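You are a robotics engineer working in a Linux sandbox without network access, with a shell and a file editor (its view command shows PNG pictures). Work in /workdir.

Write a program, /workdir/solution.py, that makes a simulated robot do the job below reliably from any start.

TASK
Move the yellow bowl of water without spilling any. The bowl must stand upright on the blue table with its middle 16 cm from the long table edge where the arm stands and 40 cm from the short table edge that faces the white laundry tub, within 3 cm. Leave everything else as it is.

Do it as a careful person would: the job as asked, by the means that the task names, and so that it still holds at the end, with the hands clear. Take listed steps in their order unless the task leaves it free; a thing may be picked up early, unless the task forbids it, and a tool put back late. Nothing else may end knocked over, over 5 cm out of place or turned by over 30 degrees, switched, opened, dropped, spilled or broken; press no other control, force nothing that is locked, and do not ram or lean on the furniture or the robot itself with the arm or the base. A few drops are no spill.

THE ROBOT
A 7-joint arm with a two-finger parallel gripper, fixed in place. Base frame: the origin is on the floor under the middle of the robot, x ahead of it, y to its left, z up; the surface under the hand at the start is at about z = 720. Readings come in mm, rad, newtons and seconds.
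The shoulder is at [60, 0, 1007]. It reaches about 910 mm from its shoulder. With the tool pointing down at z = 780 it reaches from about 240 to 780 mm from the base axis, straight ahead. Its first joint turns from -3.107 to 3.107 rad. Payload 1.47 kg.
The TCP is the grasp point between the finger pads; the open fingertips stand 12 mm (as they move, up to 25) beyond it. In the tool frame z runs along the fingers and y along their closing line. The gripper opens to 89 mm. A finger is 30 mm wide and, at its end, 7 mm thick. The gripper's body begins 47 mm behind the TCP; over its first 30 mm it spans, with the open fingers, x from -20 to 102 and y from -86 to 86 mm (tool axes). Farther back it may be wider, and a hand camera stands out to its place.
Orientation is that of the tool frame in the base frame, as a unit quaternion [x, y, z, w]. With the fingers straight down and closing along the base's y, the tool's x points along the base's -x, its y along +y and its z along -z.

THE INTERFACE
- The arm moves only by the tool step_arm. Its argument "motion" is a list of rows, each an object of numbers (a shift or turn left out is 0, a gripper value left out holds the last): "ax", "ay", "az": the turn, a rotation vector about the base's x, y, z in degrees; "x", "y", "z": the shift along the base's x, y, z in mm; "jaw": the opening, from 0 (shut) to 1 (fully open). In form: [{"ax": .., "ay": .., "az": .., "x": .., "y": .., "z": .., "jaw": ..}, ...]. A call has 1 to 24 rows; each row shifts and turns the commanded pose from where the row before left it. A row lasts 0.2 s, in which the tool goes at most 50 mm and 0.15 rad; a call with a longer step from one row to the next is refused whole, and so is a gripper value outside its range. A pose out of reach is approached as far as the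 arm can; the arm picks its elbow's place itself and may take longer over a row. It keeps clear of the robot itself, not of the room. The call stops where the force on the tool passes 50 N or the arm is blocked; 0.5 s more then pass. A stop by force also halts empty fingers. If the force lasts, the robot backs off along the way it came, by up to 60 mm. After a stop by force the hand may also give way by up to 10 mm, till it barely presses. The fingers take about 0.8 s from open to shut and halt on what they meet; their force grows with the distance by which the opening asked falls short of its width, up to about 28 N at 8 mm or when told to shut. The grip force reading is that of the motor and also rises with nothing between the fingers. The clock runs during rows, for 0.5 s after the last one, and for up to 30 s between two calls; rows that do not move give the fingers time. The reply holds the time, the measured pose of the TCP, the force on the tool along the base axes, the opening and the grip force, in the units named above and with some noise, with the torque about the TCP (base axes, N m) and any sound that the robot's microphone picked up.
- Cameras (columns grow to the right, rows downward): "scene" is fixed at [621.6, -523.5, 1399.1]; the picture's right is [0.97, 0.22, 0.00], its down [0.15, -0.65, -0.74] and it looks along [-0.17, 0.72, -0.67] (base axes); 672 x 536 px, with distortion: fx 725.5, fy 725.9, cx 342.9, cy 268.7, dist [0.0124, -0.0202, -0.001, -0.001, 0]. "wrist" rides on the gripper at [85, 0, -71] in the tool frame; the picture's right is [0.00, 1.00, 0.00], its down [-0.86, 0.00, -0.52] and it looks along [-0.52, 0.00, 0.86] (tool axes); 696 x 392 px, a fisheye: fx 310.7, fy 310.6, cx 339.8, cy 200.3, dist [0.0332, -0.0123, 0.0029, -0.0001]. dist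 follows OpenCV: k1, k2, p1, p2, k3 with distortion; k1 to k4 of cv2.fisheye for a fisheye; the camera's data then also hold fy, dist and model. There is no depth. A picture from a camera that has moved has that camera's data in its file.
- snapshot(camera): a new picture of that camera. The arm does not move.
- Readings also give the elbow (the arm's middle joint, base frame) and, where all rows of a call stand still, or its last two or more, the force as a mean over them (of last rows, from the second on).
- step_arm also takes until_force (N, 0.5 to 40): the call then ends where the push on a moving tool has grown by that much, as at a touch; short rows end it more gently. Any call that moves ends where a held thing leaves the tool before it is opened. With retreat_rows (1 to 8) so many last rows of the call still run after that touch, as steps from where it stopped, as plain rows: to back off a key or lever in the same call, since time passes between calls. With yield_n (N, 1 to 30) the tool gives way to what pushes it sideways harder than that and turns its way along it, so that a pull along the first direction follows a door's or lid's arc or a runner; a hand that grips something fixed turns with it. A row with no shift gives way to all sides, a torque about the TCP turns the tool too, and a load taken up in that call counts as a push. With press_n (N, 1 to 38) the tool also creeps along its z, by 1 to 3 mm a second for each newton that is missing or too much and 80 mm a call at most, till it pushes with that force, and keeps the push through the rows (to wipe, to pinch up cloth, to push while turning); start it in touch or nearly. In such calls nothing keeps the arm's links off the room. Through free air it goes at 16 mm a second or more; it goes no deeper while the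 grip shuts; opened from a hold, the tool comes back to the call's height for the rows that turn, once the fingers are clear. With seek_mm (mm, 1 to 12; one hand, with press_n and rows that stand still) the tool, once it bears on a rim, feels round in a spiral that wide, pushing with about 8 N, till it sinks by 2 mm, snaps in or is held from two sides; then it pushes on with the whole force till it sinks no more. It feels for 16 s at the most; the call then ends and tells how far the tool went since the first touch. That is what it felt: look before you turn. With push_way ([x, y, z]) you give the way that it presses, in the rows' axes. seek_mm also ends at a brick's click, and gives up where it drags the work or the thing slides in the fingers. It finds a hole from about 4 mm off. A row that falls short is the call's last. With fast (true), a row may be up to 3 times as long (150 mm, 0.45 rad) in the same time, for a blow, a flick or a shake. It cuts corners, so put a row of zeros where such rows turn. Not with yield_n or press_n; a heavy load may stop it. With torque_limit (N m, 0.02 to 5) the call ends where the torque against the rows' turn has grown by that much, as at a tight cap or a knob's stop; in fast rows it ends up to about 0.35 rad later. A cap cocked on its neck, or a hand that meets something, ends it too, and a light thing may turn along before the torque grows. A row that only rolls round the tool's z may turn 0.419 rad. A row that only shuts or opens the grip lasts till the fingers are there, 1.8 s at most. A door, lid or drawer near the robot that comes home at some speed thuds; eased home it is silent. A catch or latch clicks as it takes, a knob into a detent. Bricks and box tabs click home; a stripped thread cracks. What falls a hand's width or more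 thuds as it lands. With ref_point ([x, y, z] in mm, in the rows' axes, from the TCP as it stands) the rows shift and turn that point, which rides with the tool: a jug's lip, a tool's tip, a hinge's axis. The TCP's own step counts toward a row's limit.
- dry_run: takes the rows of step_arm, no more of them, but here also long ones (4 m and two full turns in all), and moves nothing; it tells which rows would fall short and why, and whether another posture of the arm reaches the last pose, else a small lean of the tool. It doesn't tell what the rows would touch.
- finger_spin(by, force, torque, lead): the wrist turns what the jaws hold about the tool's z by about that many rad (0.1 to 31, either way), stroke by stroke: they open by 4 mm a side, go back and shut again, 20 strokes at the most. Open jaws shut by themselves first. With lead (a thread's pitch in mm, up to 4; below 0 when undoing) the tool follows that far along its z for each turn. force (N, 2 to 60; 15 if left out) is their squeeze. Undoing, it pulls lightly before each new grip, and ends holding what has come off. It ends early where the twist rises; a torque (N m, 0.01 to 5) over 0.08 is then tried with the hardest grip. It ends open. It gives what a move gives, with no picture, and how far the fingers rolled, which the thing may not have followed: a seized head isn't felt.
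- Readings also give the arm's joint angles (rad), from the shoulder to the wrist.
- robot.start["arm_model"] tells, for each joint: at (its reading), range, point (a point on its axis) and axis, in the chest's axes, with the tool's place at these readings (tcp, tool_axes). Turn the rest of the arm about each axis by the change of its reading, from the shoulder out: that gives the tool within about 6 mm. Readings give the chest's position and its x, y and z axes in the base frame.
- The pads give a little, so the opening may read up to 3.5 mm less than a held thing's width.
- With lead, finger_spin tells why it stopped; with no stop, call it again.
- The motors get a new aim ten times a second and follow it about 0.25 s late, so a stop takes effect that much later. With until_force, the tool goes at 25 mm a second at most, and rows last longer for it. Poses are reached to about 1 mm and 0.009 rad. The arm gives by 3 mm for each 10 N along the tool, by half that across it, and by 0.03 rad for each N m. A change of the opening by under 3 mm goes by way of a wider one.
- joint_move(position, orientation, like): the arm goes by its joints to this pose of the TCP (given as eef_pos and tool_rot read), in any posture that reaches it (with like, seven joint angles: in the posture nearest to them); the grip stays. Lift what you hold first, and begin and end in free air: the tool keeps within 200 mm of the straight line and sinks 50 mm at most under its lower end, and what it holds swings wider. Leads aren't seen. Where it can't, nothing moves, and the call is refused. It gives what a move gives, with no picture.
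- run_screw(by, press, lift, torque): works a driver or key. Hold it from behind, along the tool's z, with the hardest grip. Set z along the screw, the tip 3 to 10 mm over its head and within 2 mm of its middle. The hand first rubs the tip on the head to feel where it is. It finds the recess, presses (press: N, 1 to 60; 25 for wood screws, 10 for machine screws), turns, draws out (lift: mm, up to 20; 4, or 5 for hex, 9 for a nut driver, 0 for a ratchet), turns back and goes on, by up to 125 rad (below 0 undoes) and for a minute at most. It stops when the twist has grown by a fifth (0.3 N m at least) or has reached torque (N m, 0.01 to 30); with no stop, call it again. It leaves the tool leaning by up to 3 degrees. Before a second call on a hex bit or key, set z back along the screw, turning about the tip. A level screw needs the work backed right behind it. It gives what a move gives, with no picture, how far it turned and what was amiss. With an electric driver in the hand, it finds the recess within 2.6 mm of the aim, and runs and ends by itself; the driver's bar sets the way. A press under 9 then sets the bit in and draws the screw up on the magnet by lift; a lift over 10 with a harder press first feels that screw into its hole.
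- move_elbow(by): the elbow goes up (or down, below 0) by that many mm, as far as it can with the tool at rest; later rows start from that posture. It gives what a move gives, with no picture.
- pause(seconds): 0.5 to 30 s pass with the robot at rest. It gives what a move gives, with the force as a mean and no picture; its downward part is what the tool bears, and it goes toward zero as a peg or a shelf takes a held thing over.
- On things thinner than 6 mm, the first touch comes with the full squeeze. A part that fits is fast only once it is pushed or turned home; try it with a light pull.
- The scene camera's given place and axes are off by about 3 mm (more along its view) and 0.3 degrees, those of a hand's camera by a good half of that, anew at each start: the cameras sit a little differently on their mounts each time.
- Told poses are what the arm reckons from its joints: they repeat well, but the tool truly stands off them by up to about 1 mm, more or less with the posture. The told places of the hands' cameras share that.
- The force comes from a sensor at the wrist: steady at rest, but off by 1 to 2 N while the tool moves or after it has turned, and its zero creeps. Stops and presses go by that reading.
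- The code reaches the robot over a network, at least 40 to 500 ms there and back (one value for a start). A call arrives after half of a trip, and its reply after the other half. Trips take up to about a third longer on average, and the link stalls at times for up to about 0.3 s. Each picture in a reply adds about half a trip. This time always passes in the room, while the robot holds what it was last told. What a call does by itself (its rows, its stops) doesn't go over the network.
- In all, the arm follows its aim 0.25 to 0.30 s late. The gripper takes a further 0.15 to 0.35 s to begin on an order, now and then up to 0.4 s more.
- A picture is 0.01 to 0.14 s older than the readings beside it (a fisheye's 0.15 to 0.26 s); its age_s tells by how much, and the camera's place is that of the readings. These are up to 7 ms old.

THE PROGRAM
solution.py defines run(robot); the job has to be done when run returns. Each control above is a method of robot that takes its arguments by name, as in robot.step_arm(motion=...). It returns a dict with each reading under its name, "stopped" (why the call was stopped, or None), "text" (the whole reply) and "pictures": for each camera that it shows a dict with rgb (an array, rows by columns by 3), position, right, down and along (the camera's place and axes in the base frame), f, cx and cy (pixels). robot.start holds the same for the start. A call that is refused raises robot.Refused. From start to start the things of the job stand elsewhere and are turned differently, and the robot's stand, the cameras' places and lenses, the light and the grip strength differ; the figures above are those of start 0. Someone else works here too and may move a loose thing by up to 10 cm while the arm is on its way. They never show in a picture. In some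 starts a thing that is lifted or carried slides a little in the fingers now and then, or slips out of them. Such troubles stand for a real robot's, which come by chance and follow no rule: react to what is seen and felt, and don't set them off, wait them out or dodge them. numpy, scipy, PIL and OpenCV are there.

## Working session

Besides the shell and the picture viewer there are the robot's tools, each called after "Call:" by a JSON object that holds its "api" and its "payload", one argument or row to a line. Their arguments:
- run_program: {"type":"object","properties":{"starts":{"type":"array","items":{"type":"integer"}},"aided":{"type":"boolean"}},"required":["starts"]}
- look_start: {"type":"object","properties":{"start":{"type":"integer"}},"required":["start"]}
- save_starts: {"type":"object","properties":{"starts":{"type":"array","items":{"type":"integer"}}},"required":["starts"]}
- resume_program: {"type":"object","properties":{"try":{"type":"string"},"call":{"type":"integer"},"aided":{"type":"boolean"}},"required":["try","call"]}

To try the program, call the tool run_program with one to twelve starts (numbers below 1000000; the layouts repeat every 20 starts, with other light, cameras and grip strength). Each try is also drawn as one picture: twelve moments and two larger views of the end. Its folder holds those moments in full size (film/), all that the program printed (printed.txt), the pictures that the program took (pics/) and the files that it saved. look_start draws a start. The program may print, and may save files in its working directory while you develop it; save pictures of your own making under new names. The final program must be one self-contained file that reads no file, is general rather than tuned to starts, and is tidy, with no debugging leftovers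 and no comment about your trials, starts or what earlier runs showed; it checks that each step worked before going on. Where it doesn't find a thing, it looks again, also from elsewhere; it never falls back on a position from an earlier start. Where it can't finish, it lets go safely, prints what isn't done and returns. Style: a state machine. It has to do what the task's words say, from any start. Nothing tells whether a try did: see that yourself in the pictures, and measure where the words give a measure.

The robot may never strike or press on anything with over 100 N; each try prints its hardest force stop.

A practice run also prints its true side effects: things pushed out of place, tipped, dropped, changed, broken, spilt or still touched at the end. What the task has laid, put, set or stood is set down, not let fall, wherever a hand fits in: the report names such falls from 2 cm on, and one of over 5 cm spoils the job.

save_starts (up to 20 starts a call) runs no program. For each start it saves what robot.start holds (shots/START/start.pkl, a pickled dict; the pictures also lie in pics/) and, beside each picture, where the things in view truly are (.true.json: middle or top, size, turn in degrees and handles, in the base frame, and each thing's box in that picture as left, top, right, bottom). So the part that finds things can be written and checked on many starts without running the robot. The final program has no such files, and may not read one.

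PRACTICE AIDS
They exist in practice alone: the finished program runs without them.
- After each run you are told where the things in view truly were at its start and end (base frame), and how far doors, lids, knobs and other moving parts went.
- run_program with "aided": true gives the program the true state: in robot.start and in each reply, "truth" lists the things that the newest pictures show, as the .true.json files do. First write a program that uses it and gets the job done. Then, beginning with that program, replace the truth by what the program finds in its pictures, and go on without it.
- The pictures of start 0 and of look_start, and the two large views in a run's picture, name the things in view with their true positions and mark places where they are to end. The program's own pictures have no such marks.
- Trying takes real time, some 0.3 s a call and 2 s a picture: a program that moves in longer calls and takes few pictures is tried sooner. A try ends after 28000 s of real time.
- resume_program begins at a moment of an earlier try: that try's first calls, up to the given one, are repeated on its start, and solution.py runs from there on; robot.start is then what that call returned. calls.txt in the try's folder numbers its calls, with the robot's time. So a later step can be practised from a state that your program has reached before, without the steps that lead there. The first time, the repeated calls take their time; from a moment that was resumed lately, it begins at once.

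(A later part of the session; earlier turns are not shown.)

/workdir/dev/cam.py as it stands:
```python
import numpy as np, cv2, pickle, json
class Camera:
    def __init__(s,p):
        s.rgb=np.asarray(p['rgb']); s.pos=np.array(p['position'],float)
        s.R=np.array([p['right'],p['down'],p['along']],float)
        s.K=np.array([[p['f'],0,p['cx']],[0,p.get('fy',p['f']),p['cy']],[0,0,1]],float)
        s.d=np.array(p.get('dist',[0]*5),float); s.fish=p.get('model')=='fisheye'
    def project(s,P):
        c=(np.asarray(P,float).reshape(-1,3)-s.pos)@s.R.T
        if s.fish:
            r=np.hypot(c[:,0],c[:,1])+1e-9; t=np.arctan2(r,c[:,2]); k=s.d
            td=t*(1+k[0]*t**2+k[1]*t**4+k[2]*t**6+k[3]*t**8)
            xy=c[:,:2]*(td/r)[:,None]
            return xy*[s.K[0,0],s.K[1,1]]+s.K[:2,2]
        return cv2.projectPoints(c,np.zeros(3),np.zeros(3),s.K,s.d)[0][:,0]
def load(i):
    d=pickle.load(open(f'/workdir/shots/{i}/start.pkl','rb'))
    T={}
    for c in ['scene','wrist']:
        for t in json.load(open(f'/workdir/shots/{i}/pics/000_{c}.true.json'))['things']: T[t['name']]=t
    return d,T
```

View /workdir/pics/prof.png

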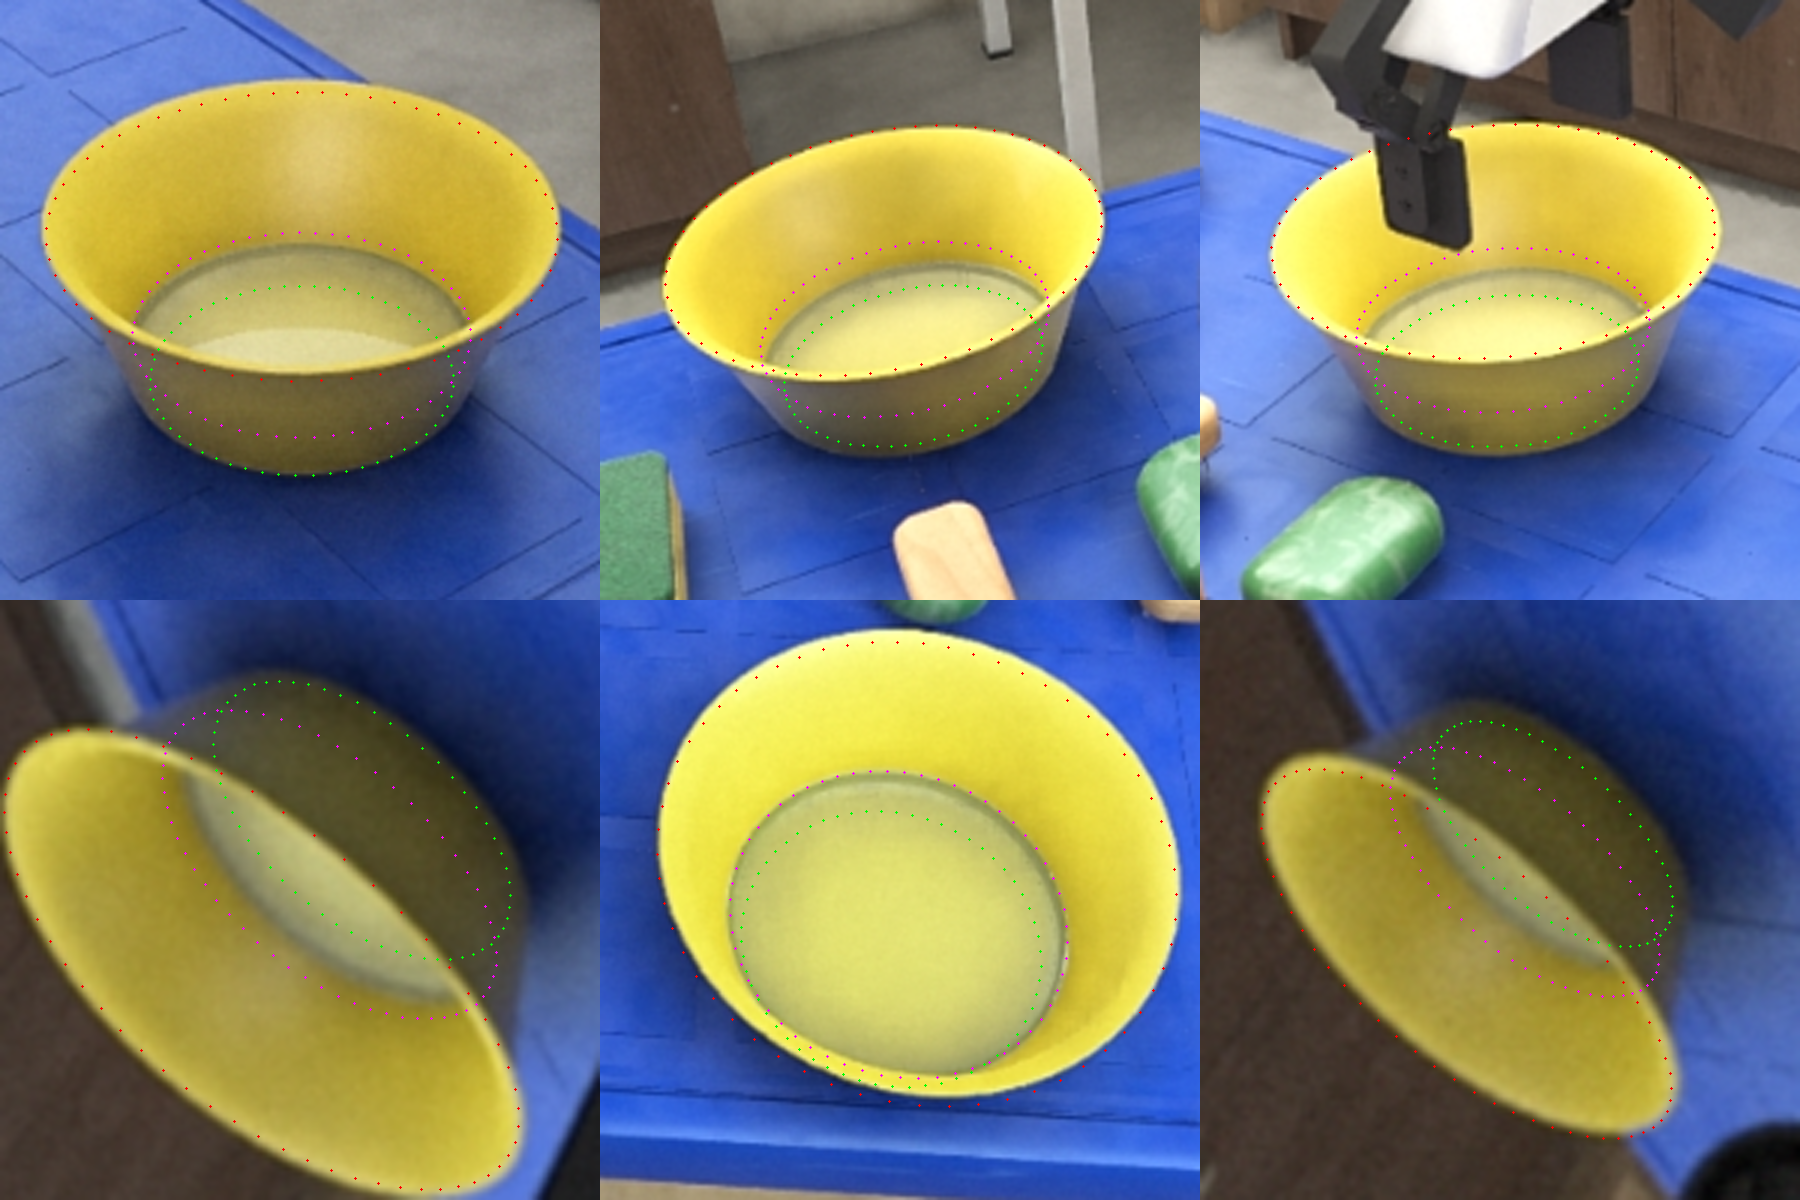

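```bash
cd /workdir; cat > solution.py <<'E'
import numpy as np, pickle
from scipy.spatial.transform import Rotation as Rot
class Arm:
    def __init__(s,robot):
        s.r=robot; s.last=robot.start; s.jaw=1
    @property
    def p(s): return np.array(s.last['eef_pos'],float)
    @property
    def R(s): return Rot.from_quat(s.last['tool_rot'])
    def rows(s,p,R,step=30,turn=.1):
        d=np.array(p)-s.p; w=(R*s.R.inv()).as_rotvec()
        n=max(1,int(np.ceil(max(np.linalg.norm(d)/step,np.linalg.norm(w)/turn))))
        return [dict(zip(['x','y','z','ax','ay','az'],map(float,np.r_[d,np.degrees(w)]/n))) for _ in range(n)]
    def go(s,p,R,step=30,turn=.1,**k):
        rows=s.rows(p,R,step,turn)
        for i in range(0,len(rows),24):
            s.last=s.r.step_arm(motion=rows[i:i+24],**k)
            if s.last['stopped']: print('STOP',s.last['stopped']); return False
        return True
    def grip(s,j):
        s.last=s.r.step_arm(motion=[{'jaw':j},{},{},{}])
def frame(az,lean,flip=1):
    o=np.array([np.cos(az),np.sin(az),0]); up=np.array([0,0,1.])
    z=-(np.cos(lean)*up+np.sin(lean)*o); y=-flip*(np.cos(lean)*o-np.sin(lean)*up)
    return Rot.from_matrix(np.c_[np.cross(y,z),y,z]),o,z
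def run(robot):
    A=Arm(robot); N=[0]
    def rep(t):
        r=robot.snapshot(camera='scene'); w=robot.snapshot(camera='wrist')
        pickle.dump((r,w),open(f's{N[0]}_{t}.pkl','wb')); N[0]+=1
        tr=r['truth']; tr=tr['things'] if isinstance(tr,dict) else tr
        b=[x for x in tr if x['name']=='water bowl'][0]
        print(t,{k:A.last[k] for k in ['time','eef_pos','contact_force','wrist_torque','finger_gap','grip_force']},b)
        return np.array(b['centre'])
    b=rep('start')
    R,o,z=frame(np.radians(-120),np.radians(24))
    g=np.r_[b[:2],720+58]+o*84
    print(robot.dry_run(motion=A.rows(g,R,1000,10)))
    A.go(g-z*90,R); print(A.last['text'],A.last.keys(),list(A.last['pictures']));A.grip(.5); rep('pre')
    A.go(g,R,10); rep('in')
    A.grip(0); rep('shut'); print(A.last['text'])
    A.go(A.p+[0,0,15],R,3); A.last=robot.pause(seconds=1); rep('up15')
    A.go(A.p+[0,0,25],R,4); A.last=robot.pause(seconds=1); rep('up40')
    A.last=robot.pause(seconds=10); rep('wait')
    A.go(A.p+[450-b[0],0,0],R,10); rep('m1')
    A.go(A.p+[0,220-b[1],0],R,10); rep('m2')
    for i in range(14):
        A.go(A.p+[0,0,-3],R,3);print(A.last['eef_pos'],A.last['contact_force'],A.last['wrist_torque'])
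    rep('down')
    A.grip(.5); A.go(A.p-z*90,R,10); rep('end')
E
```

```text
(no output)
```

Call:
{"api": "run_program", "payload": {
  "starts": [0],
  "aided": true
}}

```text
start 0: the program ran to its end; ended at 56 s after 51 calls; force stops 0; side effects: none; picture: runs/003_start0/film.png
truly, at the start (base frame, mm): water bowl middle [621.0, -54.0, 758.0], turned -92.0 degrees; bar of soap middle [610.0, 105.0, 735.0], turned -90.0 degrees; cleaner spray trigger middle [620.0, 260.0, 900.0], turned to -0.0 degrees (shut 0.0, open 20.0); cleaner spray middle [620.0, 230.0, 832.0], turned -90.0 degrees; small scrubbing brush middle [720.0, 110.0, 737.0], turned -90.0 degrees
truly, at the end (base frame, mm): water bowl middle [450.0, 223.0, 758.0], turned -91.0 degrees; bar of soap middle [610.0, 105.0, 735.0], turned -90.0 degrees; cleaner spray middle [620.0, 230.0, 832.0], turned -90.0 degrees; cleaner spray trigger middle [620.0, 260.0, 900.0], turned to -0.0 degrees (shut 0.0, open 20.0); small scrubbing brush middle [720.0, 110.0, 737.0], turned -90.0 degrees; trainer middle [725.0, 385.0, 777.0], turned -177.0 degrees
truly, parts that move: cleaner spray trigger turns from 0 (shut) to 20 (open) degrees: -0 at the start, -0 to -0 on the way, -0 at the end
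800.0], 'size': [196.0, 191.0, 76.0], 'yaw': -91.0, 'tilt': 1, 'foot_top_z': [759.0, 842.0]}
wait {'time': 27.6, 'eef_pos': [580.1, -126.6, 818.4], 'contact_force': [-0.9, -0.3, -1.6], 'wrist_torque': [-0.11, -0.03, -0.04], 'finger_gap': 7.2, 'grip_force': 27.7} {'name': 'water bowl', 'centre': [622.0, -51.0, 800.0], 'size': [196.0, 191.0, 76.0], 'yaw': -91.0, 'tilt': 1, 'foot_top_z': [759.0, 842.0]}
m1 {'time': 32.2, 'eef_pos': [409.1, -126.1, 818.8], 'contact_force': [-0.5, -0.3, -2.0], 'wrist_torque': [-0.1, 0.01, -0.03], 'finger_gap': 7.2, 'grip_force': 27.7} {'name': 'water bowl', 'centre': [451.0, -50.0, 800.0], 'size': [196.0, 191.0, 76.0], 'yaw': -91.0, 'tilt': 1, 'foot_top_z': [759.0, 842.0]}
m2 {'time': 39.1, 'eef_pos': [408.8, 148.4, 818.4], 'contact_force': [-0.7, -0.8, -1.9], 'wrist_torque': [-0.01, -0.01, -0.01], 'finger_gap': 7.6, 'grip_force': 27.8} {'name': 'water bowl', 'centre': [449.0, 224.0, 799.0], 'size': [196.0, 191.0, 76.0], 'yaw': -90.0, 'tilt': 1, 'foot_top_z': [758.0, 840.0]}
[408.8, 148.0, 815.5] [-0.6, -0.3, -1.7] [-0.1, 0.02, -0.02]
[409.0, 147.5, 811.8] [-0.3, -0.5, -1.8] [-0.07, 0.05, 0.0]
[408.9, 147.4, 809.4] [-0.6, -0.8, -1.8] [-0.03, 0.02, -0.01]
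[408.9, 147.9, 806.3] [-0.9, -0.3, -1.6] [-0.1, -0.03, -0.04]
[409.3, 147.9, 803.5] [-1.0, -0.7, -1.9] [-0.03, -0.05, -0.04]
[409.3, 148.1, 800.1] [-0.7, -0.2, -1.7] [-0.12, -0.02, -0.04]
[409.0, 147.9, 797.1] [-0.8, -0.7, -1.6] [-0.07, 0.0, -0.03]
[409.2, 147.8, 794.2] [-1.1, -0.9, -1.7] [-0.04, -0.06, -0.05]
[409.3, 148.1, 791.1] [-0.7, -0.6, -1.7] [-0.06, 0.0, -0.02]
[408.5, 147.7, 788.2] [-0.7, -0.3, -1.4] [-0.11, 0.01, -0.03]
[408.6, 147.9, 785.5] [-0.7, -0.2, -1.6] [-0.11, 0.01, -0.03]
[408.6, 148.0, 782.1] [-1.1, -0.3, -2.0] [-0.09, -0.07, -0.06]
[408.5, 147.8, 779.4] [-0.8, -0.3, -1.7] [-0.11, -0.01, -0.04]
[409.0, 147.7, 778.3] [-2.2, -0.6, 3.9] [0.01, 0.02, -0.03]
down {'time': 50.3, 'eef_pos': [409.0, 147.7, 778.3], 'contact_force': [-2.2, -0.6, 3.9], 'wrist_torque': [0.01, 0.02, -0.03], 'finger_gap': 7.6, 'grip_force': 27.5} {'name': 'water bowl', 'centre': [450.0, 224.0, 760.0], 'size': [196.0, 191.0, 76.0], 'yaw': -90.0, 'tilt': 2, 'foot_top_z': [718.0, 802.0]}
end {'time': 56.1, 'eef_pos': [390.8, 115.3, 858.7], 'contact_force': [-0.8, -0.3, -0.1], 'wrist_torque': [0.06, -0.09, -0.04], 'finger_gap': 44.4, 'grip_force': 0.1} {'name': 'water bowl', 'centre': [450.0, 223.0, 758.0], 'size': [196.0, 191.0, 76.0], 'yaw': -91.0, 'tilt': 0, 'foot_top_z': [720.0, 796.0]}
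```

```bash
cd /workdir/runs/003_start0; head -c 4500 printed.txt; ls . pics | head -80; head -20 calls.txt | cut -c1-200
```

```text
start {'time': 0.0, 'eef_pos': [463.4, -6.7, 987.4], 'contact_force': [0.0, 0.0, 0.0], 'wrist_torque': [0.0, 0.0, 0.0], 'finger_gap': 88.8, 'grip_force': 0.0} {'name': 'water bowl', 'centre': [621.0, -54.0, 758.0], 'size': [196.0, 191.0, 76.0], 'yaw': -92.0, 'tilt': 0, 'foot_top_z': [720.0, 796.0]}
{'stopped': None, 'text': 'every row is in reach', 'every row is in reach': '', 'truth': [{'name': 'water bowl', 'centre': [621.0, -54.0, 758.0], 'size': [196.0, 191.0, 76.0], 'yaw': -92.0, 'tilt': 0, 'foot_top_z': [720.0, 796.0]}, {'name': 'bar of soap', 'centre': [610.0, 105.0, 735.0], 'size': [87.0, 57.0, 30.0], 'yaw': -90.0, 'tilt': 0, 'foot_top_z': [720.0, 750.0]}, {'name': 'cleaner spray trigger', 'centre': [620.0, 260.0, 900.0], 'handles': [[620.0, 267.0, 895.0]], 'moves': 'turns', 'axis': [-1.0, 0.0, 0.0], 'pivot': [620.0, 256.0, 923.0], 'now': -0.0, 'shut_open': [0.0, 20.0]}, {'name': 'cleaner spray', 'centre': [620.0, 230.0, 832.0], 'size': [99.0, 52.0, 225.0], 'yaw': -90.0, 'tilt': 0, 'foot_top_z': [720.0, 945.0]}, {'name': 'small scrubbing brush', 'centre': [720.0, 110.0, 737.0], 'size': [95.0, 36.0, 34.0], 'yaw': -90.0, 'tilt': 0, 'foot_top_z': [720.0, 754.0]}], 'pictures': {}}
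time: 2.4
eef_pos: [560.9, -158.2, 859.9]
tool_rot: [0.253, 0.945, 0.2, 0.053]
contact_force: [-0.9, -0.3, -0.5]
wrist_torque: [0.07, -0.11, -0.06]
finger_gap: 88.8
grip_force: 0.0
joint angles: [0.648, 0.946, -1.433, 1.934, 1.342, 1.515, 2.452]
elbow: [283.8, 103.9, 1172.2]
joints allow a turn about the tool's z of: [0.524, -5.76]
chest position: [-0.0, 0.0, 1006.9]
chest axes: [[1.0, -0.0001, 0.0], [0.0001, 1.0, 0.0], [0.0, 0.0, 1.0]] dict_keys(['stopped', 'text', 'time', 'eef_pos', 'tool_rot', 'contact_force', 'wrist_torque', 'finger_gap', 'grip_force', 'joint angles', 'elbow', "joints allow a turn about the tool's z of", 'chest position', 'chest axes', 'truth', 'pictures']) []
pre {'time': 4.6, 'eef_pos': [560.4, -158.8, 860.2], 'contact_force': [-0.6, -0.1, 0.1], 'wrist_torque': [0.01, -0.06, -0.03], 'finger_gap': 44.8, 'grip_force': 0.0} {'name': 'water bowl', 'centre': [621.0, -54.0, 758.0], 'size': [196.0, 191.0, 76.0], 'yaw': -92.0, 'tilt': 0, 'foot_top_z': [720.0, 796.0]}
in {'time': 7.4, 'eef_pos': [580.0, -126.2, 778.1], 'contact_force': [-0.8, -0.7, -0.2], 'wrist_torque': [0.11, -0.1, -0.02], 'finger_gap': 44.8, 'grip_force': 0.0} {'name': 'water bowl', 'centre': [621.0, -54.0, 758.0], 'size': [196.0, 191.0, 76.0], 'yaw': -92.0, 'tilt': 0, 'foot_top_z': [720.0, 796.0]}
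shut {'time': 9.7, 'eef_pos': [579.8, -126.3, 777.9], 'contact_force': [-0.8, 0.1, 0.1], 'wrist_torque': [-0.07, 0.01, -0.03], 'finger_gap': 7.2, 'grip_force': 27.7} {'name': 'water bowl', 'centre': [622.0, -51.0, 759.0], 'size': [196.0, 191.0, 76.0], 'yaw': -91.0, 'tilt': 1, 'foot_top_z': [719.0, 800.0]}
time: 9.7
eef_pos: [579.8, -126.3, 777.9]
tool_rot: [0.254, 0.945, 0.198, 0.053]
contact_force: [-0.8, 0.1, 0.1]
mean force: [-0.78, -0.27, 0.09]
wrist_torque: [-0.07, 0.01, -0.03]
finger_gap: 7.2
grip_force: 27.7
joint angles: [0.646, 1.049, -1.269, 1.946, 1.494, 1.389, 2.435]
elbow: [298.9, 117.0, 1140.2]
joints allow a turn about the tool's z of: [0.524, -5.411]
chest position: [-0.0, 0.0, 1006.9]
chest axes: [[1.0, 0.0, 0.0], [0.0, 1.0, 0.0], [0.0, 0.0, 1.0]]
up15 {'time': 13.1, 'eef_pos': [580.0, -126.4, 793.0], 'contact_force': [-0.7, -0.4, -2.1], 'wrist_torque': [-0.07, -0.02, -0.03], 'finger_gap': 7.2, 'grip_force': 27.1} {'name': 'water bowl', 'centre': [621.0, -50.0, 776.0], 'size': [196.0, 191.0, 76.0], 'yaw': -90.0, 'tilt': 2, 'foot_top_z': [733.0, 818.0]}
up40 {'time': 16.8, 'eef_pos': [580.1, -126.7, 818.4], 'contact_force': [-0.9, -0.6, -1.8], 'wrist_torque': [-0.06, -0.02, -0.03], 'finger_gap': 7.2, 'grip_force': 28.3} {'name': 'water bowl', 'centre': [622.0, -51.0, 800.0], 'size': [196.0, 191.0, 76.0], 'yaw': -91.0, 'tilt': 1, 'foot_top_z': [759.0, 842.0]}
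wait {'time': 27.6, 'eef_pos': [580.1, -126.6, 818.4], 'contact_force': [-0.9, -0.3, -1.6], 'wrist_torque': [-0.11, -0.03, -0.04], 'finger_gap': 7.2, 'grip_force': 27.7} {'name': 'water bowl', 'centre': [622.0, -51.0, 800.0], 'size': [196.0, 191.0, 76.0], 'yaw': -91.0, 'tilt': 1, 'foot_top_z': [759.0, 842.0]}
m1 {'time': 32.2, 'eef_pos': [409.1, -126.1, 818.8], 'contact_force': [-0.5, -0.3, -2.0], 'wrist_torque': [-0.1, 0.01, -0.03], 'finger_gap': 7.2, 'grip_force': 27.7} {'name': 'water bowl', 'centre': [451.0, -50.0, 800.0], 'size': [196.0, 191.0, 76.0], 'yaw': -91.0, 'tilt': 1, 'foot_to.:
calls.txt
film
film.png
pics
printed.txt
s0_start.pkl
s10_end.pkl
s1_pre.pkl
s2_in.pkl
s3_shut.pkl
s4_up15.pkl
s5_up40.pkl
s6_wait.pkl
s7_m1.pkl
s8_m2.pkl
s9_down.pkl
solution.py

pics:
000_scene.json
000_scene.png
000_wrist.json
000_wrist.png
001_scene.json
001_scene.png
002_wrist.json
002_wrist.png
006_scene.json
006_scene.png
007_wrist.json
007_wrist.png
009_scene.json
009_scene.png
010_wrist.json
010_wrist.png
012_scene.json
012_scene.png
013_wrist.json
013_wrist.png
016_scene.json
016_scene.png
017_wrist.json
017_wrist.png
020_scene.json
020_scene.png
021_wrist.json
021_wrist.png
024_scene.json
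024_scene.png
025_wrist.json
025_wrist.png
027_scene.json
027_scene.png
028_wrist.json
028_wrist.png
032_scene.json
032_scene.png
033_wrist.json
033_wrist.png
050_scene.json
050_scene.png
051_wrist.json
051_wrist.png
055_scene.json
055_scene.png
056_wrist.json
056_wrist.png
1 0.1 s snapshot
2 0.1 s snapshot
3 0.2 s dry_run
4 2.4 s step_arm
5 4.6 s step_arm
6 4.7 s snapshot
7 4.8 s snapshot
8 7.4 s step_arm
9 7.4 s snapshot
10 7.5 s snapshot
11 9.7 s step_arm
12 9.8 s snapshot
13 9.9 s snapshot
14 11.5 s step_arm
15 13.1 s pause
16 13.1 s snapshot
17 13.2 s snapshot
18 15.3 s step_arm
19 16.8 s pause
20 16.9 s snapshot
```

View /workdir/runs/003_start0/film.png

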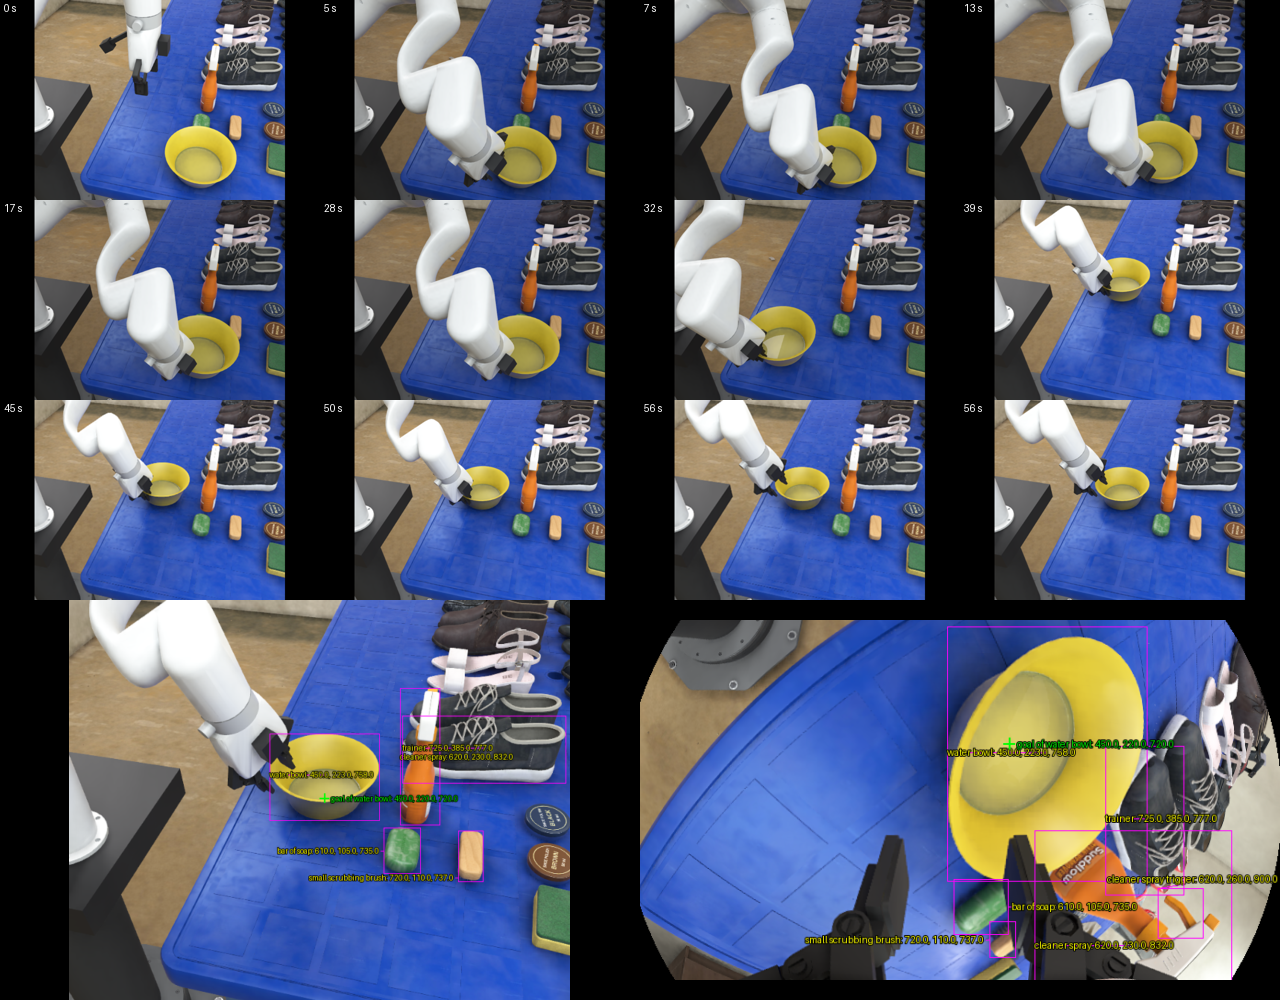

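```bash
cd /workdir/runs/003_start0/pics; python3 -c "
import cv2,numpy as np
s=[cv2.imread(f'{i:03d}_wrist.png') for i in [7,10,13,21,33,51]]
cv2.imwrite('/workdir/pics/w.png',np.vstack([np.hstack(s[:2]),np.hstack(s[2:4]),np.hstack(s[4:])]))"
```

```text
(no output)
```

View /workdir/pics/w.png

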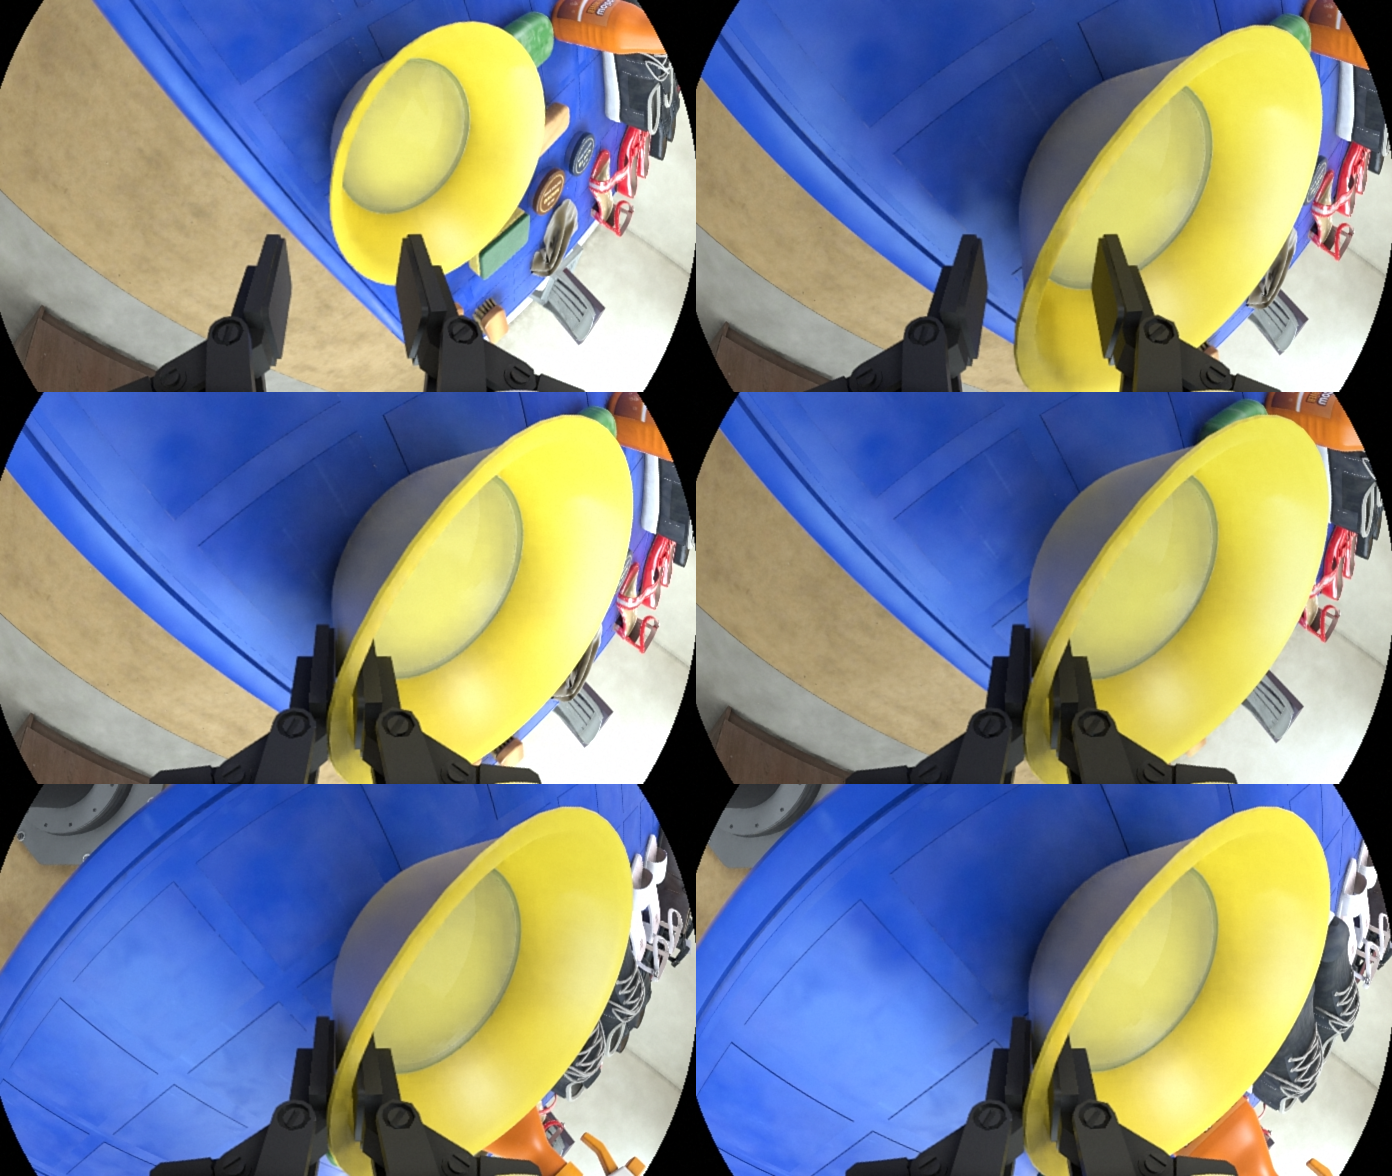

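```bash
cd /workdir/dev; python3 -c "
from cam import *
for i in range(20):
    d,T=load(i); print(i,d['joint angles'],d['elbow'],d['pictures']['wrist']['rgb'].shape,d['pictures']['wrist']['f'],np.round(d['pictures']['wrist']['position']-d['eef_pos']),d['pictures']['wrist']['along'])
"
cd /workdir; cp solution.py dev/exp1.py; python3 - <<'E'
s=open('/workdir/solution.py').read()
s=s[:s.index('def run')]+'''
def run(robot):
    A=Arm(robot); N=[0]
    def rep(t,cams=('wrist',)):
        P={}
        for c in cams:
            r=robot.snapshot(camera=c); P.update(r['pictures'])
        b=[x for x in r['truth'] if x['name']=='water bowl'][0]
        pickle.dump((P,r['truth'],{k:v for k,v in A.last.items() if k!='pictures'}),open(f's{N[0]}_{t}.pkl','wb')); N[0]+=1
        print(t,[A.last[k] for k in ['time','eef_pos','contact_force','finger_gap','grip_force','joint angles']],b['centre'],b['tilt'],b['yaw'])
        return np.array(b['centre'])
    D=Rot.from_quat([0,1,0,0])
    A.go([A.p[0],A.p[1],1050],D,45)
    A.go([520,60,1080],Rot.from_euler('y',20,degrees=True)*D,45)
    b=rep('survey',('scene','wrist'))
    R,o,z=frame(np.radians(-110),np.radians(25))
    for k in range(3):
        g=np.r_[b[:2],720+58]+o*86
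        A.go(g-z*80,R); A.grip(.5); b0=b; b=rep('pre')
        if np.linalg.norm(b-b0)<3: break
    A.go(g,R,10); rep('in')
    A.grip(0); rep('shut')
    A.go(A.p+[0,0,25],R,4); rep('up')
    soap=[x for x in pickle.load(open('s0_survey.pkl','rb'))[1] if x['name'] in('bar of soap','cleaner spray')]
    goal=(np.array(soap[0]['centre'][:2])+([-160,115] if 'soap' in soap[0]['name'] else [-170,-10])) if soap else np.array([400,170])
    A.go(A.p+[goal[0]-b[0],0,0],R,10); rep('m1')
    R2,o2,z2=frame(np.radians(-90),np.radians(25))
    A.go(np.r_[goal,720+58+25]+o2*86,R2,10); rep('m2')
    A.go(A.p+[0,0,-30],R2,2,until_force=2.5); print(A.last['text'])
    rep('down')
    A.grip(.5); A.go(A.p-z2*90,R2,10); rep('end',('scene','wrist'))
'''
open('/workdir/solution.py','w').write(s)
E
```

```text
0 [1.489, 1.091, -2.019, 2.143, 0.927, 1.641, 2.353] [128.1, 245.0, 1162.9] (392, 696, 3) 310.7 [-85.   0.  70.] [ 0.5171 -0.0048 -0.856 ]
1 [-0.201, 0.068, -0.246, 2.066, 0.021, 1.009, 2.684] [126.9, -27.0, 1296.1] (392, 696, 3) 310.7 [-85.  -0.  70.] [ 5.178e-01  8.000e-04 -8.555e-01]
2 [1.101, 0.84, -1.614, 2.049, 0.887, 1.286, 2.279] [205.0, 169.0, 1204.1] (392, 696, 3) 310.7 [-85.  -0.  70.] [ 5.192e-01 -8.000e-04 -8.546e-01]
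3 [0.66, -0.068, 0.007, 2.135, 0.0, 1.072, -2.475] [85.0, 20.3, 1303.1] (392, 696, 3) 310.7 [-85.   0.  70.] [ 0.5198  0.0028 -0.8543]
4 [1.018, -0.075, 0.016, 2.042, 0.002, 1.175, -2.108] [75.1, 26.1, 1303.1] (392, 696, 3) 310.7 [-85.  -0.  70.] [ 0.518   0.0026 -0.8554]
5 [1.339, -0.866, -0.962, 2.241, -0.677, 1.508, -2.503] [54.9, -208.1, 1219.8] (392, 696, 3) 310.7 [-85.   0.  70.] [ 0.5177 -0.0015 -0.8556]
6 [1.351, -0.906, -0.96, 2.246, -0.703, 1.538, -2.484] [56.0, -215.9, 1210.9] (392, 696, 3) 310.7 [-85.   1.  70.] [ 0.5203 -0.0015 -0.8541]
7 [0.785, -0.18, -0.002, 2.375, 0.0, 0.944, -2.354] [59.9, -0.8, 1304.9] (392, 696, 3) 310.7 [-85.   0.  70.] [ 5.17e-01  3.00e-04 -8.56e-01]
8 [1.59, -0.623, -1.194, 2.206, -0.607, 1.257, -2.456] [111.9, -154.0, 1256.2] (392, 696, 3) 310.7 [-85.   0.  70.] [ 0.5169 -0.0012 -0.8561]
9 [-0.14, 0.031, -0.159, 2.073, 0.005, 1.038, 2.84] [118.9, -17.0, 1298.0] (392, 696, 3) 310.7 [-85.  -0.  70.] [ 0.5149 -0.0014 -0.8573]
10 [0.888, -0.332, 0.0, 2.473, 0.0, 0.998, -2.253] [30.8, -35.0, 1301.0] (392, 696, 3) 310.7 [-85.   0.  71.] [ 5.155e-01  3.000e-04 -8.568e-01]
11 [0.581, 0.03, 0.087, 1.888, -0.003, 1.223, -2.471] [108.0, 37.0, 1297.8] (392, 696, 3) 310.7 [-85.   0.  70.] [ 0.5163 -0.0015 -0.8564]
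12 [0.97, -0.639, -0.517, 2.606, -0.33, 1.129, -2.454] [3.0, -128.8, 1268.9] (392, 696, 3) 310.7 [-85.  -1.  70.] [ 0.5159 -0.0015 -0.8567]
13 [-0.935, 0.058, 0.393, 2.032, -0.026, 1.056, 2.611] [115.1, -41.2, 1297.1] (392, 696, 3) 310.7 [-85.   0.  70.] [ 0.5172 -0.001  -0.8559]
14 [1.738, -0.564, -1.223, 2.288, -0.586, 1.14, -2.297] [131.9, -131.0, 1264.0] (392, 696, 3) 310.7 [-85.   0.  70.] [ 0.5181 -0.0012 -0.8553]
15 [0.906, 0.068, 0.042, 1.906, -0.003, 1.168, -2.194] [103.1, 58.1, 1296.0] (392, 696, 3) 310.7 [-85.   0.  70.] [ 0.5165 -0.     -0.8563]
16 [1.936, -0.642, -1.539, 2.03, -0.691, 1.225, -2.464] [171.0, -143.8, 1242.9] (392, 696, 3) 310.7 [-86.   0.  70.] [ 0.5179 -0.0017 -0.8554]
17 [1.763, -0.475, -1.283, 2.117, -0.487, 1.213, -2.443] [131.8, -109.1, 1274.0] (392, 696, 3) 310.7 [-85.   0.  70.] [ 5.167e-01 -1.000e-04 -8.562e-01]
18 [1.122, 0.857, -1.625, 2.046, 0.899, 1.304, 2.292] [203.1, 175.0, 1200.9] (392, 696, 3) 310.7 [-85.  -0.  70.] [ 5.175e-01  7.000e-04 -8.556e-01]
19 [-0.618, -0.101, 0.11, 2.311, 0.014, 0.93, 2.625] [80.9, -7.9, 1304.0] (392, 696, 3) 310.7 [-85.  -0.  70.] [ 0.5151 -0.0013 -0.8571]
```

Call:
{"api": "run_program", "payload": {
  "starts": [1,2,3,4,5,6,7,8,9,10,11,12],
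  "aided": true
}}

```text
start 1: the program ran to its end; ended at 46 s after 24 calls; force stops 0; side effects: none; picture: runs/004_start1/film.png
truly, at the start (base frame, mm): water bowl middle [638.0, -65.0, 758.0], turned -79.0 degrees; bar of soap middle [660.0, 105.0, 735.0], turned -90.0 degrees
truly, at the end (base frame, mm): water bowl middle [497.0, 220.0, 758.0], turned -57.0 degrees; bar of soap middle [660.0, 105.0, 735.0], turned -90.0 degrees; cleaner spray middle [670.0, 230.0, 832.0], turned -90.0 degrees; cleaner spray trigger middle [670.0, 260.0, 900.0], turned to -0.0 degrees (shut 0.0, open 20.0); small scrubbing brush middle [770.0, 110.0, 737.0], turned -90.0 degrees; trainer middle [775.0, 385.0, 777.0], turned -177.0 degrees; brown polish lid middle [900.0, 130.0, 738.0], turned 80.0 degrees; brown polish tin middle [900.0, 130.0, 729.0], turned 80.0 degrees; sponge middle [900.0, 15.0, 736.0]; black polish lid middle [900.0, 230.0, 738.0], turned 100.0 degrees; black polish tin middle [900.0, 230.0, 729.0], turned 100.0 degrees
truly, parts that move: cleaner spray trigger turns from 0 (shut) to 20 (open) degrees: -0 at the start, -0 to -0 on the way, -0 at the end
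survey [4.0, [519.7, 61.1, 1079.8], [-0.4, 0.4, -0.1], 88.8, 0.1, [0.787, 0.384, -0.897, 1.332, 0.269, 1.908, 3.063]] [638.0, -65.0, 758.0] 0 -79.0
pre [11.2, [596.8, -179.1, 850.4], [0.0, 0.1, 0.1], 43.9, 0.1, [0.152, 0.642, -0.784, 1.712, 0.932, 1.248, 2.487]] [638.0, -65.0, 758.0] 0 -79.0
in [14.6, [608.7, -145.7, 778.7], [0.3, -0.3, 0.3], 43.9, 0.1, [0.182, 0.756, -0.717, 1.751, 1.058, 1.124, 2.44]] [638.0, -65.0, 758.0] 0 -79.0
shut [17.9, [608.5, -145.4, 777.9], [0.1, -0.3, 0.1], 6.7, 27.2, [0.185, 0.756, -0.717, 1.751, 1.056, 1.121, 2.442]] [635.0, -65.0, 761.0] 2 -78.0
up [20.9, [608.5, -146.0, 804.3], [0.0, -0.1, -1.9], 6.7, 27.7, [0.195, 0.707, -0.74, 1.751, 1.018, 1.154, 2.471]] [635.0, -65.0, 787.0] 3 -78.0
m1 [25.4, [469.9, -146.0, 803.3], [0.1, -0.4, -1.8], 6.7, 27.9, [0.36, 0.372, -0.908, 2.26, 0.918, 0.983, 2.304]] [496.0, -64.0, 787.0] 3 -78.0
m2 [34.0, [499.7, 135.7, 804.0], [-0.1, -0.3, -2.0], 6.7, 27.9, [0.757, 0.286, -0.614, 2.286, 0.922, 0.778, 2.581]] [497.0, 220.0, 786.0] 2 -57.0
STOP stopped in row 15: the force on the tool changed by as much as was asked; the commanded pose now lies on the row's line, as far along as the tool got
time: 38.7
eef_pos: [499.1, 135.5, 778.1]
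tool_rot: [0.0, 0.976, 0.217, -0.001]
contact_force: [0.4, 0.4, -1.7]
wrist_torque: [-0.23, 0.05, 0.03]
finger_gap: 6.7
grip_force: 28.3
joint angles: [0.764, 0.368, -0.616, 2.276, 1.025, 0.771, 2.496]
elbow: [186.1, 78.9, 1265.0]
joints allow a turn about the tool's z of: [0.524, -5.76]
chest position: [0.2, -0.1, 1006.8]
chest axes: [[1.0, 0.0, 0.0], [0.0, 1.0, 0.0], [0.0, 0.0, 1.0]]
stopped in row 15: the force on the tool changed by as much as was asked; the commanded pose now lies on the row's line, as far along as the tool got
down [38.7, [499.1, 135.5, 778.1], [0.4, 0.4, -1.7], 6.7, 28.3, [0.764, 0.368, -0.616, 2.276, 1.025, 0.771, 2.496]] [497.0, 221.0, 761.0] 2 -57.0
end [44.5, [499.1, 97.9, 859.7], [0.5, -0.4, 0.5], 44.4, 0.0, [0.784, 0.124, -0.742, 2.295, 0.703, 0.864, 2.691]] [497.0, 220.0, 758.0] 0 -57.0

start 2: the program ran to its end; ended at 44 s after 25 calls; force stops 0; side effects: none; picture: runs/004_start2/film.png
truly, at the start (base frame, mm): water bowl middle [702.0, -62.0, 758.0], turned 0.0 degrees; bar of soap middle [610.0, 105.0, 735.0], turned -90.0 degrees; small scrubbing brush middle [720.0, 110.0, 737.0], turned -90.0 degrees; cleaner spray middle [620.0, 230.0, 832.0], turned -90.0 degrees; cleaner spray trigger middle [620.0, 260.0, 900.0], turned to -0.0 degrees (shut 0.0, open 20.0); sponge middle [850.0, 15.0, 736.0]; polish dauber middle [900.0, -105.0, 739.0], turned -100.0 degrees; brown polish lid middle [850.0, 130.0, 738.0], turned 80.0 degrees; brown polish tin middle [850.0, 130.0, 729.0], turned 80.0 degrees
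truly, at the end (base frame, mm): water bowl middle [457.0, 220.0, 758.0], turned 18.0 degrees; bar of soap middle [610.0, 105.0, 735.0], turned -90.0 degrees; cleaner spray middle [620.0, 230.0, 832.0], turned -90.0 degrees; cleaner spray trigger middle [620.0, 260.0, 900.0], turned to -0.0 degrees (shut 0.0, open 20.0); small scrubbing brush middle [720.0, 110.0, 737.0], turned -90.0 degrees; trainer middle [725.0, 385.0, 777.0], turned -177.0 degrees; brown polish lid middle [850.0, 130.0, 738.0], turned 80.0 degrees; brown polish tin middle [850.0, 130.0, 729.0], turned 80.0 degrees; sponge middle [850.0, 15.0, 736.0]; black polish lid middle [850.0, 230.0, 738.0], turned 100.0 degrees; black polish tin middle [850.0, 230.0, 729.0], turned 100.0 degrees
truly, parts that move: cleaner spray trigger turns from 0 (shut) to 20 (open) degrees: -0 at the start, -0 to -0 on the way, -0 at the end
survey [3.8, [520.7, 58.7, 1079.7], [0.4, -0.1, 0.4], 88.8, 0.0, [1.005, 0.777, -1.553, 1.276, 0.66, 2.096, 2.747]] [702.0, -62.0, 758.0] 0 0.0
pre [10.8, [660.4, -172.9, 850.9], [-0.5, -0.7, 1.5], 43.9, 0.1, [0.271, 1.033, -1.152, 1.403, 1.311, 1.562, 2.512]] [702.0, -62.0, 758.0] 0 0.0
in [13.7, [672.8, -142.5, 778.4], [-0.3, -0.5, 1.9], 43.9, 0.0, [0.312, 1.133, -1.082, 1.429, 1.396, 1.45, 2.498]] [702.0, -62.0, 758.0] 0 0.0
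shut [16.3, [672.7, -142.8, 777.4], [-0.5, -0.6, 1.8], 5.5, 21.0, [0.316, 1.136, -1.084, 1.431, 1.395, 1.447, 2.499]] [699.0, -61.0, 761.0] 2 2.0
up [18.9, [672.3, -142.7, 803.1], [-0.5, -0.9, -0.2], 5.5, 21.4, [0.318, 1.086, -1.096, 1.442, 1.372, 1.47, 2.505]] [699.0, -61.0, 788.0] 3 2.0
m1 [26.1, [420.5, -142.9, 804.0], [-0.6, -0.3, -0.1], 5.3, 21.2, [0.799, 0.794, -1.478, 2.367, 1.239, 1.379, 2.046]] [452.0, -63.0, 787.0] 7 1.0
m2 [33.8, [450.8, 134.7, 803.6], [0.0, -0.6, -0.4], 5.3, 21.6, [1.569, 0.812, -1.499, 2.416, 1.407, 1.283, 2.334]] [454.0, 221.0, 787.0] 7 21.0
STOP stopped in row 13: the force on the tool changed by as much as was asked; the commanded pose now lies on the row's line, as far along as the tool got
time: 37.6
eef_pos: [451.3, 134.1, 782.3]
tool_rot: [0.002, 0.976, 0.216, 0.001]
contact_force: [0.0, 0.4, -1.3]
wrist_torque: [-0.19, -0.01, -0.02]
finger_gap: 5.3
grip_force: 21.3
joint angles: [1.515, 0.827, -1.419, 2.41, 1.454, 1.255, 2.3]
elbow: [124.1, 218.0, 1199.0]
joints allow a turn about the tool's z of: [0.698, -5.411]
chest position: [0.1, -0.1, 1007.1]
chest axes: [[1.0, 0.0, 0.0], [0.0, 1.0, 0.0], [0.0, 0.0, 1.0]]
stopped in row 13: the force on the tool changed by as much as was asked; the commanded pose now lies on the row's line, as far along as the tool got
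down [37.6, [451.3, 134.1, 782.3], [0.0, 0.4, -1.3], 5.3, 21.3, [1.515, 0.827, -1.419, 2.41, 1.454, 1.255, 2.3]] [454.0, 220.0, 765.0] 7 21.0
end [42.9, [451.2, 97.1, 864.0], [-0.6, 0.3, 0.2], 43.9, 0.1, [1.606, 0.747, -1.714, 2.391, 1.211, 1.377, 2.358]] [457.0, 220.0, 758.0] 0 18.0

start 3: the program ran to its end; ended at 38 s after 24 calls; force stops 0; side effects: none; picture: runs/004_start3/film.png
truly, at the start (base frame, mm): water bowl middle [628.0, -89.0, 758.0], turned -91.0 degrees; cleaner spray trigger middle [620.0, 260.0, 900.0], turned to -0.0 degrees (shut 0.0, open 20.0); cleaner spray middle [620.0, 230.0, 832.0], turned -90.0 degrees; bar of soap middle [610.0, 105.0, 735.0], turned -90.0 degrees; trainer middle [725.0, 385.0, 777.0], turned -177.0 degrees; small scrubbing brush middle [720.0, 110.0, 737.0], turned -90.0 degrees; trainer middle [728.0, 502.0, 777.0], turned 180.0 degrees
truly, at the end (base frame, mm): water bowl middle [454.0, 219.0, 758.0], turned -72.0 degrees; bar of soap middle [610.0, 105.0, 735.0], turned -90.0 degrees; cleaner spray middle [620.0, 230.0, 832.0], turned -90.0 degrees; cleaner spray trigger middle [620.0, 260.0, 900.0], turned to -0.0 degrees (shut 0.0, open 20.0); small scrubbing brush middle [720.0, 110.0, 737.0], turned -90.0 degrees; trainer middle [725.0, 385.0, 777.0], turned -177.0 degrees; brown polish lid middle [850.0, 130.0, 738.0], turned 80.0 degrees; brown polish tin middle [850.0, 130.0, 729.0], turned 80.0 degrees; sponge middle [850.0, 15.0, 736.0]; black polish lid middle [850.0, 230.0, 738.0], turned 100.0 degrees; black polish tin middle [850.0, 230.0, 729.0], turned 100.0 degrees
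truly, parts that move: cleaner spray trigger turns from 0 (shut) to 20 (open) degrees: -0 at the start, -0 to -0 on the way, -0 at the end
survey [2.9, [519.8, 60.6, 1080.5], [-0.3, 0.8, 0.4], 88.8, 0.0, [0.232, 0.283, -0.155, 1.328, 0.072, 1.883, -3.065]] [628.0, -89.0, 758.0] 0 -91.0
pre [8.6, [587.2, -201.4, 849.4], [-0.3, -0.1, -0.1], 44.0, 0.0, [-1.36, 0.817, 1.056, 1.759, -0.318, 0.979, -3.06]] [628.0, -89.0, 758.0] 0 -91.0
in [11.1, [598.2, -169.9, 778.7], [0.1, 0.2, 0.0], 44.0, 0.2, [-1.335, 1.035, 1.08, 1.787, -0.574, 0.88, -2.901]] [628.0, -89.0, 758.0] 0 -91.0
shut [13.4, [597.9, -169.6, 778.0], [-0.1, -0.1, 0.0], 6.0, 23.7, [-1.335, 1.033, 1.08, 1.787, -0.574, 0.876, -2.899]] [630.0, -90.0, 762.0] 3 -93.0
up [15.7, [598.2, -170.0, 804.1], [-0.1, 0.1, -2.0], 6.0, 24.5, [-1.358, 1.0, 1.122, 1.784, -0.545, 0.922, -2.908]] [630.0, -90.0, 788.0] 3 -92.0
m1 [20.1, [420.0, -169.7, 803.9], [-0.2, 0.1, -2.1], 6.0, 24.1, [-2.061, 0.995, 1.422, 2.374, -0.744, 0.901, -2.889]] [452.0, -90.0, 789.0] 3 -92.0
m2 [27.9, [451.5, 133.7, 803.0], [-0.3, 0.0, -2.1], 6.0, 23.5, [-1.337, 0.899, 1.393, 2.482, -0.82, 0.623, -2.456]] [455.0, 220.0, 787.0] 3 -73.0
STOP stopped in row 15: the force on the tool changed by as much as was asked; the commanded pose now lies on the row's line, as far along as the tool got
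time: 31.8
eef_pos: [451.1, 133.8, 777.4]
tool_rot: [-0.002, 0.976, 0.216, -0.001]
contact_force: [0.2, 0.2, -1.6]
wrist_torque: [-0.19, 0.03, 0.01]
finger_gap: 6.0
grip_force: 23.1
joint angles: [-1.267, 0.911, 1.292, 2.47, -0.871, 0.574, -2.454]
elbow: [180.1, -214.1, 1175.0]
joints allow a turn about the tool's z of: [6.283, -0.698]
chest position: [0.0, -0.2, 1007.1]
chest axes: [[1.0, 0.0, 0.0], [0.0, 1.0, 0.0], [0.0, 0.0, 1.0]]
stopped in row 15: the force on the tool changed by as much as was asked; the commanded pose now lies on the row's line, as far along as the tool got
down [31.8, [451.1, 133.8, 777.4], [0.2, 0.2, -1.6], 6.0, 23.1, [-1.267, 0.911, 1.292, 2.47, -0.871, 0.574, -2.454]] [454.0, 219.0, 761.0] 3 -72.0
end [37.1, [451.7, 95.7, 859.6], [0.0, 0.0, -0.2], 44.0, 0.1, [-1.559, 0.941, 1.623, 2.461, -0.703, 0.84, -2.559]] [454.0, 219.0, 758.0] 0 -72.0

start 4: the program ran to its end; ended at 39 s after 24 calls; force stops 0; side effects: none; picture: runs/004_start4/film.png
truly, at the start (base frame, mm): water bowl middle [580.0, -85.0, 758.0], turned 169.0 degrees; cleaner spray trigger middle [620.0, 261.0, 900.0], turned to -0.0 degrees (shut 0.0, open 20.0); cleaner spray middle [620.0, 230.0, 832.0], turned -90.0 degrees
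truly, at the end (base frame, mm): water bowl middle [451.0, 220.0, 758.0], turned -172.0 degrees; bar of soap middle [610.0, 105.0, 735.0], turned -90.0 degrees; cleaner spray middle [620.0, 230.0, 832.0], turned -90.0 degrees; small scrubbing brush middle [720.0, 110.0, 737.0], turned -90.0 degrees; trainer middle [725.0, 385.0, 777.0], turned -177.0 degrees; brown polish lid middle [850.0, 130.0, 738.0], turned 80.0 degrees; brown polish tin middle [850.0, 130.0, 729.0], turned 80.0 degrees; sponge middle [850.0, 15.0, 736.0]; black polish lid middle [850.0, 230.0, 738.0], turned 100.0 degrees; black polish tin middle [850.0, 230.0, 729.0], turned 100.0 degrees
truly, parts that move: cleaner spray trigger turns from 0 (shut) to 20 (open) degrees: -0 at the start, -0 to -0 on the way, -0 at the end
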